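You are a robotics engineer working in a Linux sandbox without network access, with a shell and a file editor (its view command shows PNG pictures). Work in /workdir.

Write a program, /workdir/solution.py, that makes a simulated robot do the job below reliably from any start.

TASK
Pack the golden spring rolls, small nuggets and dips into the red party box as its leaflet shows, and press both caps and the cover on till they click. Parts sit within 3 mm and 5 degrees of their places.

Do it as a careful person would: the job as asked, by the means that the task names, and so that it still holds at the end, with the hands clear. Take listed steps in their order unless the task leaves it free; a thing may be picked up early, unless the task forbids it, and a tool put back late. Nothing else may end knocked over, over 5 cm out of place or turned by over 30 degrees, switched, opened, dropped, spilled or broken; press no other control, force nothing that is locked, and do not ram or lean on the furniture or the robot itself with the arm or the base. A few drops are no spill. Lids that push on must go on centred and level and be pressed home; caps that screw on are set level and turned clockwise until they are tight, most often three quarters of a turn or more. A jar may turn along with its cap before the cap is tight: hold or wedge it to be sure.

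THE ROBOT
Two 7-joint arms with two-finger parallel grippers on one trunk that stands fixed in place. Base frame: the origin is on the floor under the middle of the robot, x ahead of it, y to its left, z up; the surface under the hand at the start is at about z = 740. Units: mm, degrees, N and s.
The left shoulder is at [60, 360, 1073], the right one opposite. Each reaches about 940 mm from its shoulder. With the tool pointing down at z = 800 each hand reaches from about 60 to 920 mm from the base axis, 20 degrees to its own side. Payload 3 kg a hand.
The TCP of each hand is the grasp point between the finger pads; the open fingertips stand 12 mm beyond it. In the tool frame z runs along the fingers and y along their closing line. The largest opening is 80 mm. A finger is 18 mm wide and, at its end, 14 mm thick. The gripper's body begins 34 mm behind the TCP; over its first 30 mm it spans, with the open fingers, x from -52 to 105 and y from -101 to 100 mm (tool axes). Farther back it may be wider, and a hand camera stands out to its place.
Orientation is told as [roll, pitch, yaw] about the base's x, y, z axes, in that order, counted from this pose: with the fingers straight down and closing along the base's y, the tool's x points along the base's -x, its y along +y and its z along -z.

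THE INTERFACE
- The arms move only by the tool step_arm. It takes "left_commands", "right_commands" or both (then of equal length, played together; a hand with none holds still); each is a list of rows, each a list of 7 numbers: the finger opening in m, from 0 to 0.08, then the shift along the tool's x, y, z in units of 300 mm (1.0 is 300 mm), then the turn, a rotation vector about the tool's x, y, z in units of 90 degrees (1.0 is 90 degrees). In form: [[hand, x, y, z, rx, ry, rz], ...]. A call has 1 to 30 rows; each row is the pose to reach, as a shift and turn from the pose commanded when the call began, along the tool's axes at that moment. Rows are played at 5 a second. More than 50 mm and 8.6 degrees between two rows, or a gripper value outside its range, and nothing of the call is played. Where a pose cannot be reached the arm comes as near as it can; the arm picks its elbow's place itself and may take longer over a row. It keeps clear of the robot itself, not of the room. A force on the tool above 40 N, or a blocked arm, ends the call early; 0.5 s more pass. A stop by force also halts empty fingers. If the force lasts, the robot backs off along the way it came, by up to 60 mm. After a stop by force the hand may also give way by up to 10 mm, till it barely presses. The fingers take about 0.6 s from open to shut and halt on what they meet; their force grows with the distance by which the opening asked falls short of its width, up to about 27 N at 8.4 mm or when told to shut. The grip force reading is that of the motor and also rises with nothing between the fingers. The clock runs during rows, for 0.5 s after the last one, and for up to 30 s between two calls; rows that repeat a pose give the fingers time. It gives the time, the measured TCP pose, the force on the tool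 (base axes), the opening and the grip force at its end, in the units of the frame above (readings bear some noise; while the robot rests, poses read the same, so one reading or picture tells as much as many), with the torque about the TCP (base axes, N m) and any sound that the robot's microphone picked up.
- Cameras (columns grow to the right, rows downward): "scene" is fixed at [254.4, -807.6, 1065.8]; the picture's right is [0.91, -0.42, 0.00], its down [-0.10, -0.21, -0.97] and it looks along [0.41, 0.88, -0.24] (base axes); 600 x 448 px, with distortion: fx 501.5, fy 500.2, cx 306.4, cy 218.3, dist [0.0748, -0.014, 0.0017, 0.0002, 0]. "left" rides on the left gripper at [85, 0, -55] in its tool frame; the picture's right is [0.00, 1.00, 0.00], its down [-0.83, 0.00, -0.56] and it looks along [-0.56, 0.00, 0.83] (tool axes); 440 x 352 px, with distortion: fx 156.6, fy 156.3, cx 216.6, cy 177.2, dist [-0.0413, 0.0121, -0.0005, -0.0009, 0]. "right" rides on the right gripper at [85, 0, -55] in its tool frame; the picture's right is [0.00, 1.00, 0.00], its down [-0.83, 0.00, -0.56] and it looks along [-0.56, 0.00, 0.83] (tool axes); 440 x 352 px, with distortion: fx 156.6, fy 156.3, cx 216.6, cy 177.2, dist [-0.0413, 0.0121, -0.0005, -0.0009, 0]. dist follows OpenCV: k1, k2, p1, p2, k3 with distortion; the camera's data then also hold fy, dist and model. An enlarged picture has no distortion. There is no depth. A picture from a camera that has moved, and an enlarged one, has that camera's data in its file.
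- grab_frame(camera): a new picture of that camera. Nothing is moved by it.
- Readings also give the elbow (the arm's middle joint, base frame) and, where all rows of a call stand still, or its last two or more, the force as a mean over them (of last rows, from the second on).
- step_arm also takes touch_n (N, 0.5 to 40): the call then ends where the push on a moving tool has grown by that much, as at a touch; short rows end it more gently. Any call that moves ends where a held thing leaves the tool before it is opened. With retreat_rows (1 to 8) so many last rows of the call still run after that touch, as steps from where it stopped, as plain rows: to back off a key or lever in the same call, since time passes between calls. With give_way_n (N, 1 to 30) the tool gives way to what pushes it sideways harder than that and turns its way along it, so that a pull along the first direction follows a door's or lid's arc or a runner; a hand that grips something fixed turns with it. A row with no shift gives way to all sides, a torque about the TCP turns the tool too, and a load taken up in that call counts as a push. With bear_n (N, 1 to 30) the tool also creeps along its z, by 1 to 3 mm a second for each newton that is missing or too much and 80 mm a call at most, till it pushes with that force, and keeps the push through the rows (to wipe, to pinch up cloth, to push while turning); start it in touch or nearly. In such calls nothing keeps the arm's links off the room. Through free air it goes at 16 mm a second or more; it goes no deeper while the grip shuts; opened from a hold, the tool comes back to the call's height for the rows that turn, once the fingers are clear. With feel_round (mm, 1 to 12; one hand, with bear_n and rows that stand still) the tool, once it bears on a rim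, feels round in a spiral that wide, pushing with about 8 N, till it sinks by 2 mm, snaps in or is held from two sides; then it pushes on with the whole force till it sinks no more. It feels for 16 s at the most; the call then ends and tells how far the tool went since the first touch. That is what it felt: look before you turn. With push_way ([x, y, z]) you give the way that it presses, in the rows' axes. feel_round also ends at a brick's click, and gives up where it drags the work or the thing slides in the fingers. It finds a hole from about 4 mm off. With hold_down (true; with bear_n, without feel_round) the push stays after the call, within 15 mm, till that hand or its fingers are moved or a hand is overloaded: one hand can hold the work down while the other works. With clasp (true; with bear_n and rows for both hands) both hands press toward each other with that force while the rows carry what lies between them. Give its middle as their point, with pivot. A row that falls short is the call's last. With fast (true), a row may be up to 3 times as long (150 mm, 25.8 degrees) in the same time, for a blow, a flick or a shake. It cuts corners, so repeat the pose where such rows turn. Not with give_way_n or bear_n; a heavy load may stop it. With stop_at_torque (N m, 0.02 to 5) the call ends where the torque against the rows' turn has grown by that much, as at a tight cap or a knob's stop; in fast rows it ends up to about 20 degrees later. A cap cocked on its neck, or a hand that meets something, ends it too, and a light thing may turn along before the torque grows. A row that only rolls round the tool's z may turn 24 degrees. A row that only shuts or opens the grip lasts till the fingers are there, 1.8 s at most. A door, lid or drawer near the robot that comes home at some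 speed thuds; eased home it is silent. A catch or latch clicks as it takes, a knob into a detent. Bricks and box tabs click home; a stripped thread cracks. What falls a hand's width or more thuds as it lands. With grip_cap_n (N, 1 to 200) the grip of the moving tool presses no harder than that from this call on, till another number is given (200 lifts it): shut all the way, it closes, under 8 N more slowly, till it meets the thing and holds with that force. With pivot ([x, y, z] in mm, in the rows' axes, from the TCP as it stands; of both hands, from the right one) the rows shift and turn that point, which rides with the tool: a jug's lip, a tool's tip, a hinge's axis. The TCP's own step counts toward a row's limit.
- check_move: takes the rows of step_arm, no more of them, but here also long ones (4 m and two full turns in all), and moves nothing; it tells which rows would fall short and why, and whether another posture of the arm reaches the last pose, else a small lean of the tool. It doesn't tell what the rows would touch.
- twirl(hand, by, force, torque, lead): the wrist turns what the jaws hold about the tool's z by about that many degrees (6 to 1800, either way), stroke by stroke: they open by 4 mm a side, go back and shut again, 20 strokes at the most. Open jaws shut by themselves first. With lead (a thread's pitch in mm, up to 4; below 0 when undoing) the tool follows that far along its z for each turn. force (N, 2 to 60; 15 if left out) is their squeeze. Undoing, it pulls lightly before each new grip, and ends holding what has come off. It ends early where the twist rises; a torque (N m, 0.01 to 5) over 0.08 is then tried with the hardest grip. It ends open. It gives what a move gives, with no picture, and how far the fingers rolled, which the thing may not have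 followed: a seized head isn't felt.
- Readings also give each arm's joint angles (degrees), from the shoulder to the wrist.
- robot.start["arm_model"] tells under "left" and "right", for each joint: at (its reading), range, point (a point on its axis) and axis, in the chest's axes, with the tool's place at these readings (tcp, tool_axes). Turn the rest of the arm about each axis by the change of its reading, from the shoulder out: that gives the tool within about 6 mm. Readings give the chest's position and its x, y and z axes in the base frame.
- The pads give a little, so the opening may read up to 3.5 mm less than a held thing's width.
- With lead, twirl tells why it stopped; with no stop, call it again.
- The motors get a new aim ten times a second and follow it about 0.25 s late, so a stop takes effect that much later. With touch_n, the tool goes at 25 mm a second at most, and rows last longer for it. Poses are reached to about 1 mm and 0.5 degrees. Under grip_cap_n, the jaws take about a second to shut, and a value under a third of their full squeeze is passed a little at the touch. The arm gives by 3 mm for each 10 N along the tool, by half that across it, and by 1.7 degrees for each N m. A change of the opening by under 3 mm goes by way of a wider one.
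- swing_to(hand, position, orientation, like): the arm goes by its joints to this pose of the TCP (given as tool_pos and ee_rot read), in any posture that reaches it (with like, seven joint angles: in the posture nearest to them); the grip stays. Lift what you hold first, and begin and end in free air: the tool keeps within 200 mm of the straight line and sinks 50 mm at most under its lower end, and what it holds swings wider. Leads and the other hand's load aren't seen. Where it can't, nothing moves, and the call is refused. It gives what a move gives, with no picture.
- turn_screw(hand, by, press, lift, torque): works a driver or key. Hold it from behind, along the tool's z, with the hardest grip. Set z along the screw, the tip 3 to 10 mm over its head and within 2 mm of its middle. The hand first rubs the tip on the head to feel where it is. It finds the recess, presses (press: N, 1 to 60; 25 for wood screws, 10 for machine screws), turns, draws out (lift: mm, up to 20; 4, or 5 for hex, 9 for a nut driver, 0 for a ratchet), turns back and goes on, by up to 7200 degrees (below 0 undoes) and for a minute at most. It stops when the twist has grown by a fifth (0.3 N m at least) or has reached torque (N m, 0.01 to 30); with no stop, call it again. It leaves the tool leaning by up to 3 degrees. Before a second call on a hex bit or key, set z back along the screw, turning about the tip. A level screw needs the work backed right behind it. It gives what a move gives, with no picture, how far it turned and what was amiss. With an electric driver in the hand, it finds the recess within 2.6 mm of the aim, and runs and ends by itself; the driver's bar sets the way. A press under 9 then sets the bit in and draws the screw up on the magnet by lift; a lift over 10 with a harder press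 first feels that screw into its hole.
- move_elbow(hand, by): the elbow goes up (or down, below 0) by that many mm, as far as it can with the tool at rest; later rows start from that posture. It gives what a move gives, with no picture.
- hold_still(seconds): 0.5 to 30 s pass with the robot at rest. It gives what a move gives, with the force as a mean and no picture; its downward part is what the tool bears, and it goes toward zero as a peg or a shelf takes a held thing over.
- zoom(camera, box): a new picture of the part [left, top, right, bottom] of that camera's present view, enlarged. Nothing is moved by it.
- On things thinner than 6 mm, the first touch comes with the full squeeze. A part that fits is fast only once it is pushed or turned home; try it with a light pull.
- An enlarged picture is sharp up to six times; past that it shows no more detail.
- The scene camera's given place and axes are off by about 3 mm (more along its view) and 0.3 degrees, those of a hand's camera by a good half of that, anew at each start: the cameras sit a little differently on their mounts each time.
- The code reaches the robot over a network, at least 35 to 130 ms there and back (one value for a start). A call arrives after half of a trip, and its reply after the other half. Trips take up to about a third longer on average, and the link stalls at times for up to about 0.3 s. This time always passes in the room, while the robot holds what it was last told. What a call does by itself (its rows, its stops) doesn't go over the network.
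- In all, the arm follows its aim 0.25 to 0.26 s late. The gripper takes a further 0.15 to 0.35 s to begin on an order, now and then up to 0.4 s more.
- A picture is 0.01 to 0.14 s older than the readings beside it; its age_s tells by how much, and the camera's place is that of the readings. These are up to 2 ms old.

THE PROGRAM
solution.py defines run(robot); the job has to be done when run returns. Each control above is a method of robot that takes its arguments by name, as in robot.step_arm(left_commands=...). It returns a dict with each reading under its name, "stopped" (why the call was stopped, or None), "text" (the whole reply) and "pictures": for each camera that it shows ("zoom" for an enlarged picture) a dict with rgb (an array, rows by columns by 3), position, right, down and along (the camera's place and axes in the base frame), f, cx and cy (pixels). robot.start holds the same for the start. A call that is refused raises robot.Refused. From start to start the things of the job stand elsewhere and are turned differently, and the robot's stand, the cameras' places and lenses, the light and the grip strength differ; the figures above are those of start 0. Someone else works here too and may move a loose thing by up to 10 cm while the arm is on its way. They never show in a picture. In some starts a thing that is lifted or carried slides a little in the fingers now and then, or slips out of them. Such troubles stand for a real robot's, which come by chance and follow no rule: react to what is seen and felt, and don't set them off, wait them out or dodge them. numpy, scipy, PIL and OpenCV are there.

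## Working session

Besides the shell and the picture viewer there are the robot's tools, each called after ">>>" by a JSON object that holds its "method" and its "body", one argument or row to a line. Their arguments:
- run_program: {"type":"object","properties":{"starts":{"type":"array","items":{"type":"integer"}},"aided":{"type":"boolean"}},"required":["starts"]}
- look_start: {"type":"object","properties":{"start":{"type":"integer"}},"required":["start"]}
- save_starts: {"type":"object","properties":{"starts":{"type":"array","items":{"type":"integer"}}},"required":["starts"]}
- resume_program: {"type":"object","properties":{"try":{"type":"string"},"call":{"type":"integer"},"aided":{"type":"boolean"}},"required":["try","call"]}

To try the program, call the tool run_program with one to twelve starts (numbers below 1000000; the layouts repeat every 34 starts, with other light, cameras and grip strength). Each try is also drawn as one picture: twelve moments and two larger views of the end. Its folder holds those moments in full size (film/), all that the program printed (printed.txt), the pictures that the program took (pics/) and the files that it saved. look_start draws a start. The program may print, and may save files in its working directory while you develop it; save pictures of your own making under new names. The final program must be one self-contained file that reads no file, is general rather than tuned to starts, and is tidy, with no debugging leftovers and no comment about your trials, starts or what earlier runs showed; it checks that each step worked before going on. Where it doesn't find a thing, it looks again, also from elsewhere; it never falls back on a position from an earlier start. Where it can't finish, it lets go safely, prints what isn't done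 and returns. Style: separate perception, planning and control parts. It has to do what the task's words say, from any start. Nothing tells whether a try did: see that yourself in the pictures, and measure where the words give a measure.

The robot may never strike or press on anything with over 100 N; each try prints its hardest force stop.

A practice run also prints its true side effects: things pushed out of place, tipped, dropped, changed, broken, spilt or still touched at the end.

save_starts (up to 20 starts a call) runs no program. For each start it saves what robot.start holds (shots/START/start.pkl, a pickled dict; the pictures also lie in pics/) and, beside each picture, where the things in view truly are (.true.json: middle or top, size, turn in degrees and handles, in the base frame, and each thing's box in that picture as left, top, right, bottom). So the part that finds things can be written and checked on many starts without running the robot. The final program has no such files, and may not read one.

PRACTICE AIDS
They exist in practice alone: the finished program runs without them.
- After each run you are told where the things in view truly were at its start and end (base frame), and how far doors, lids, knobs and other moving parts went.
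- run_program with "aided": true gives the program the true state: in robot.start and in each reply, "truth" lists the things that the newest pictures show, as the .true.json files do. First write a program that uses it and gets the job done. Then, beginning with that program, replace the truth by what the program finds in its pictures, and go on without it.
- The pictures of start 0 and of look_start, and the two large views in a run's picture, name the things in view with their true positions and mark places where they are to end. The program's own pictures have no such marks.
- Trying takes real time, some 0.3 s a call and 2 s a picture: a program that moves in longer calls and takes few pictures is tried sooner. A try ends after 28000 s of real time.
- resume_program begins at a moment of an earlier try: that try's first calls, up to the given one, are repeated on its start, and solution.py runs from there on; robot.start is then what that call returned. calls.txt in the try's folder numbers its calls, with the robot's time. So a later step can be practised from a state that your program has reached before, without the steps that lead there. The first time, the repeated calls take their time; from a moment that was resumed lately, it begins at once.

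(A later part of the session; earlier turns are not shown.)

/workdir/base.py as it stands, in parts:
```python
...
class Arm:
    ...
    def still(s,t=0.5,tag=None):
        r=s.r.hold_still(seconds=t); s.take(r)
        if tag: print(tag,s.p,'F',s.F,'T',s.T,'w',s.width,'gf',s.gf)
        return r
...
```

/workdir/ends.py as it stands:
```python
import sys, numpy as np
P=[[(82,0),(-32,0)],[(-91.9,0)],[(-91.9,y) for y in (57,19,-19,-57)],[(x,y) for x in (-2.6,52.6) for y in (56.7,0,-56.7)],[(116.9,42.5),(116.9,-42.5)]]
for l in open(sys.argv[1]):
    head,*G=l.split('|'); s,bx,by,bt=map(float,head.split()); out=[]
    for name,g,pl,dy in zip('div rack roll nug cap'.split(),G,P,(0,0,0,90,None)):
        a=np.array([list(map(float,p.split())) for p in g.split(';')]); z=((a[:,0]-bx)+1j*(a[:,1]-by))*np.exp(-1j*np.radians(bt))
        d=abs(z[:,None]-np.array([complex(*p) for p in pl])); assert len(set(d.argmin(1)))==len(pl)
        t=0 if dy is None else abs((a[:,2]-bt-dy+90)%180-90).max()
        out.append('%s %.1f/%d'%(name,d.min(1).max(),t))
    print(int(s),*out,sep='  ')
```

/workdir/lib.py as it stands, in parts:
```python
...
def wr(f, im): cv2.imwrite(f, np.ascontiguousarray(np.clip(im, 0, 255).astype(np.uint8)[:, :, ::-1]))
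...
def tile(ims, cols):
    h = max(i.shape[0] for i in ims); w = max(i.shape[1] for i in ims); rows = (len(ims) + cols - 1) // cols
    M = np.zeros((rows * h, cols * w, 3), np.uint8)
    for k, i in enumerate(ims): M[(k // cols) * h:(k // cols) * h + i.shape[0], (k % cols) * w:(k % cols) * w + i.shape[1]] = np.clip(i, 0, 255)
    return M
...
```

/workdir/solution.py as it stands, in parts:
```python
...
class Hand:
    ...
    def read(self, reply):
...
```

```bash
cd /workdir && cat > ends061.txt <<'E'
1054 556 102 -81 | 568 21 -81;551 134 -81 | 542 193 98 | 561 195 -81;486 184 -81;598 202 -82;523 189 -81 | 564 50 9;500 97 9;612 113 10;509 41 8;621 58 9;556 104 10 | 616 -7 0;533 -19 0
2619 609 131 -88 | 608 163 -88;611 49 -88 | 606 223 -88 | 625 222 -88;549 220 -88;662 224 -88;586 221 -88 | 666 135 1;668 81 2;610 78 3;553 132 2;608 134 2;554 76 4 | 654 15 0;570 13 0
5102 561 118 -87 | 560 150 -87;564 36 -87 | 558 208 -87 | 615 213 -87;501 208 -87;577 211 -87;539 209 -87 | 617 122 2;562 121 3;563 65 3;506 118 3;621 67 4;507 63 3 | 525 -1 0;610 3 0
14725 577 99 -90 | 576 132 -90;577 18 -90 | 576 190 -90 | 595 191 -90;557 191 -90;633 192 -90;520 191 -90 | 633 102 -1;577 47 1;577 101 2;520 102 1;635 47 1;521 48 1 | 620 -17 0;536 -18 0
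30638 618 98 -89 | 619 17 -89;617 131 -89 | 617 190 -89 | 674 191 -89;598 190 -89;636 192 -89;560 190 -89 | 675 101 0;676 47 1;619 45 2;561 99 1;618 101 1;563 44 2 | 663 -18 0;578 -19 0
51005 576 129 -94 | 571 47 -94;578 160 -94 | 583 220 87 | 602 220 -93;526 223 -93;640 218 -93;564 223 -94 | 632 127 -5;630 72 -5;577 131 -3;520 135 -3;573 76 -4;515 80 -3 | 526 16 0;611 10 0
92418 578 116 -93 | 574 34 -93;580 148 -93 | 583 208 -93 | 526 210 -93;564 208 -93;640 205 -93;602 206 -93 | 634 115 -4;632 60 -3;577 119 -2;518 66 -3;575 63 -2;521 121 -1 | 530 2 0;614 -4 0
136143 569 115 -74 | 592 37 -74;560 147 -74 | 545 203 -75 | 599 219 -75;490 189 -75;562 210 -75;526 199 -75 | 623 133 15;639 80 16;513 103 17;585 64 16;569 117 15;530 49 17 | 641 13 0;560 -8 0
248548 607 122 -89 | 607 154 -89;609 40 -89 | 606 214 91 | 663 215 -89;549 213 -89;625 216 -89;588 214 -89 | 664 125 0;665 71 1;609 69 0;551 124 1;608 125 1;552 70 1 | 651 7 0;566 6 0
408043 585 119 -88 | 584 151 -88;588 37 -88 | 583 210 -88 | 639 212 -88;563 210 -88;601 211 -88;525 209 -88 | 644 67 1;587 66 2;531 64 4;586 121 2;642 123 3;529 119 3 | 631 4 0;548 1 0
697021 557 98 -104 | 565 130 -104;537 19 -104 | 580 187 -104 | 598 182 -104;524 201 -104;635 173 -104;561 192 -104 | 613 88 -15;546 47 -14;558 100 -12;490 61 -14;601 33 -13;503 114 -13 | 571 -26 0
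955799 584 113 -100 | 590 145 -100;569 33 -100 | 599 203 -100 | 656 194 -100;581 208 -100;618 201 -100;543 214 -99 | 631 52 -11;574 61 -9;641 106 -10;520 71 -9;529 126 -9;584 115 -9 | 522 5 0;605 -8 0
E
sed -i 's/==len(pl)/==len(a)/' ends.py; python3 ends.py ends061.txt; cat runs/061_*/printed.txt | wc -c
python3 - <<'E'
from lib import *
def pics(s):
    F=sorted(glob.glob('runs/061_start%d/pics/*.png'%s), key=lambda f:int(os.path.basename(f).split('_')[0]))[3:]
    C=[l.split() for l in open('runs/061_start%d/calls.txt'%s) if 'zoom' in l or 'grab' in l]
    return [(int(c[0]),f) for c,f in zip(C,F)]
def im(f,t,size):
    i=cv2.resize(cv2.imread(f)[:,:,::-1].copy(),size); cv2.putText(i,t,(5,20),0,0.6,(255,255,0),2); return i
A,B=[],[]
for s in [1054, 2619, 5102, 14725, 30638, 51005, 92418, 136143, 248548, 408043, 697021, 955799]:
    P=pics(s); A.append(im(P[-1][1],str(s),(330,264))[:215])
    for l in open('runs/061_start%d/calls.txt'%s):
        if 'hold_still' in l:
            print(s,l.strip()); k=next(i for i,p in enumerate(P) if p[0]>int(l.split()[0]))
            B+=[im(f,'%d c%d'%(s,c),(260,208)) for c,f in (P[k-1],P[k],P[k+1],P[k+3],P[k+4])]
wr('o.png',tile(A,4))
if B: wr('o2.png',tile(B,5))
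E
```

```text
1054  div 0.8/0  rack 0.4/1  roll 1.0/1  nug 1.4/1  cap 1.3/0
2619  div 0.9/0  rack 0.3/0  roll 1.5/0  nug 1.0/2  cap 1.7/0
5102  div 1.3/0  rack 2.5/0  roll 2.1/0  nug 1.8/1  cap 0.7/0
14725  div 1.4/0  rack 1.3/0  roll 1.5/0  nug 1.7/2  cap 1.5/0
30638  div 1.1/0  rack 0.6/0  roll 1.9/0  nug 0.9/1  cap 0.8/0
51005  div 1.0/0  rack 0.9/1  roll 1.7/1  nug 1.2/1  cap 1.0/0
92418  div 0.3/0  rack 0.3/0  roll 0.8/0  nug 1.2/2  cap 1.1/0
136143  div 1.3/0  rack 1.4/1  roll 1.8/1  nug 1.6/1  cap 1.7/0
248548  div 0.6/0  rack 0.6/0  roll 1.9/0  nug 1.8/1  cap 1.7/0
408043  div 0.1/0  rack 1.5/0  roll 0.9/0  nug 1.5/2  cap 1.4/0
697021  div 1.0/0  rack 0.8/0  roll 0.7/0  nug 1.7/2  cap 1.1/0
955799  div 1.1/0  rack 1.1/0  roll 1.2/1  nug 1.0/1  cap 1.6/0
0
2619 67 112.4 s hold_still
2619 210 383.7 s hold_still
5102 623 1065.5 s hold_still
5102 694 1207.7 s hold_still
```

View /workdir/o.png

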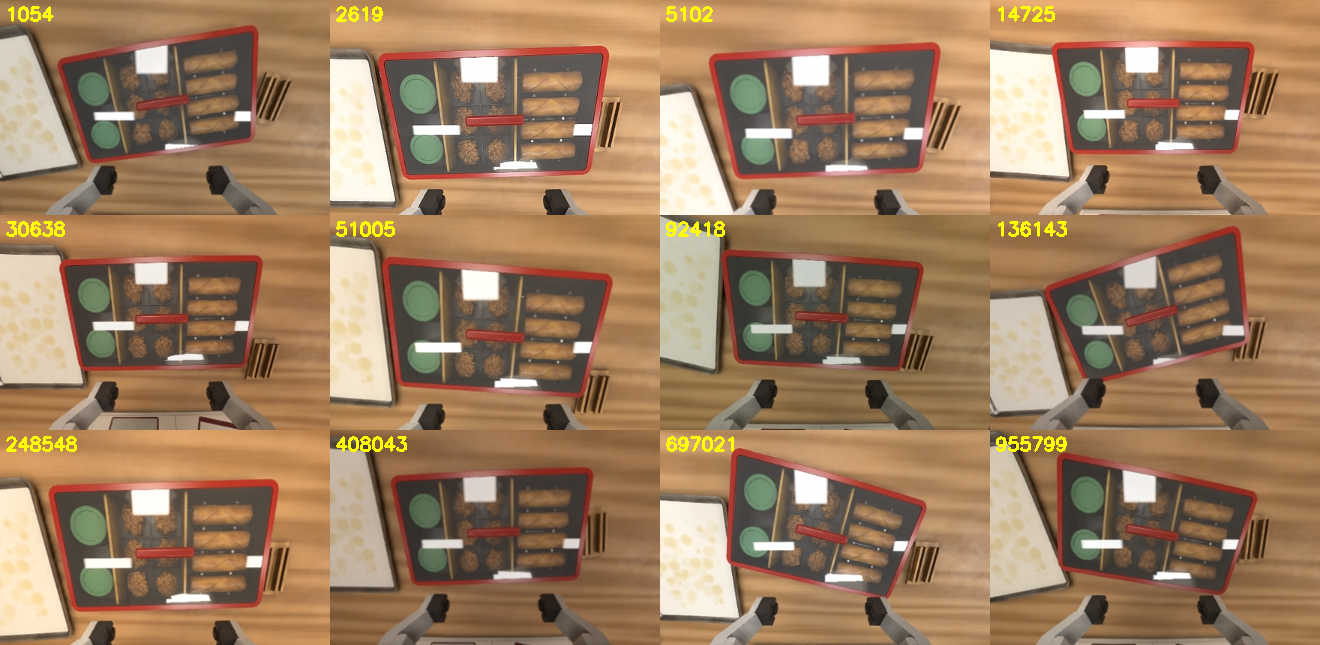

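View /workdir/o2.png

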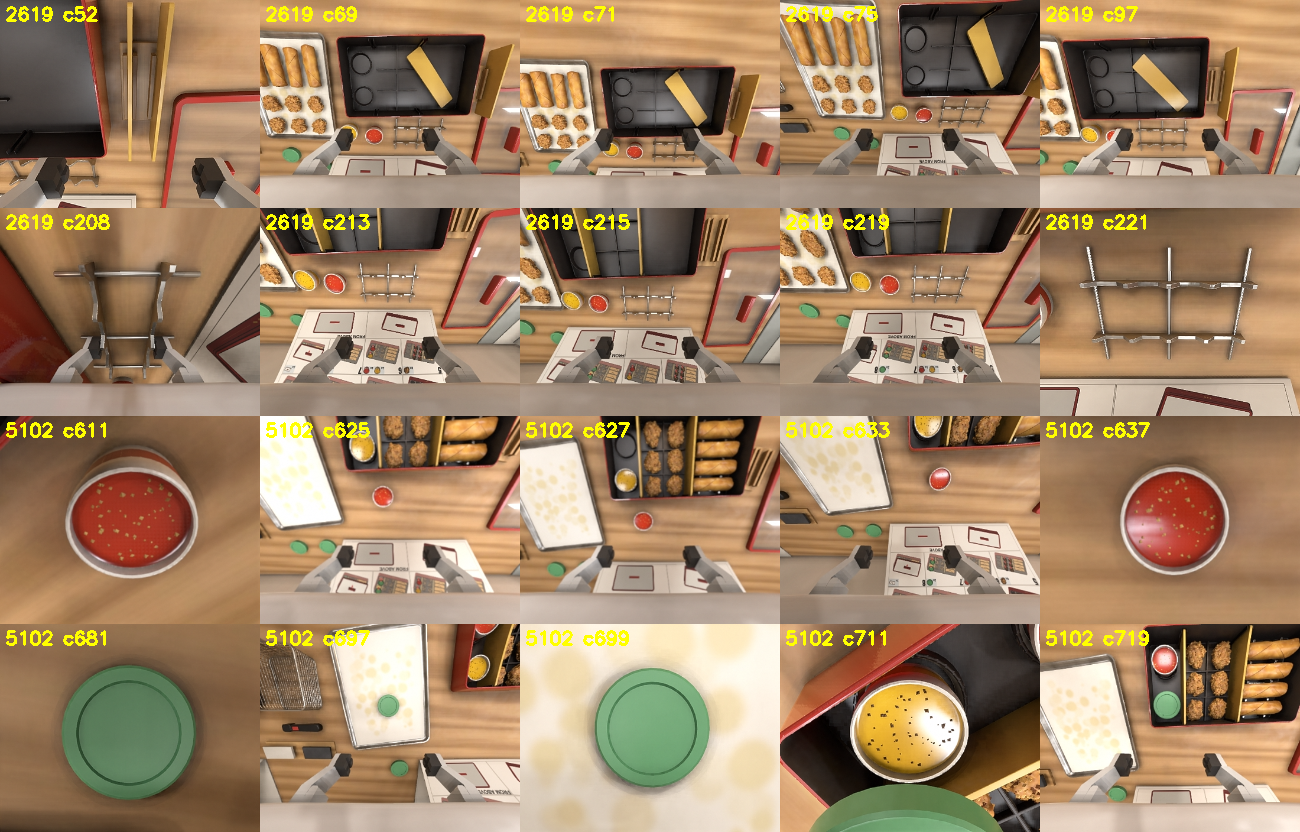

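```bash
cd /workdir && cmp solution.py runs/061_start1054/solution.py && echo "final = tried file"; awk 'length>120' solution.py | wc -l; grep -nE "DEV|truth|open\(|pickle|imwrite|imread|trial|earlier run|print\(" solution.py; python3 - <<'E'
import ast,re
s=open('/workdir/solution.py').read(); t=ast.parse(s)
names=[n.name for n in ast.walk(t) if isinstance(n,(ast.FunctionDef,ast.ClassDef))]+[x.id for n in t.body if isinstance(n,ast.Assign) for g in n.targets for x in ast.walk(g) if isinstance(x,ast.Name)]
print('unused:',[n for n in set(names) if len(re.findall(r'\b%s\b'%n,s))<2])
E
tail -12 solution.py
```

```text
final = tried file
0
1501:                print("Not done: the %s at (%.0f, %.0f) in the box %s." % (place.part.name, place.x, place.y, flaw))
1510:            print("Stopped:", trouble)
unused: ['run']
            if flaw:
                print("Not done: the %s at (%.0f, %.0f) in the box %s." % (place.part.name, place.x, place.y, flaw))


def run(robot):
    packer = Packer(robot)
    for stage in (packer.work, packer.stand_back):
        try:
            stage()
        except (Unfinished, robot.Refused) as trouble:
            print("Stopped:", trouble)
    packer.report()
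```

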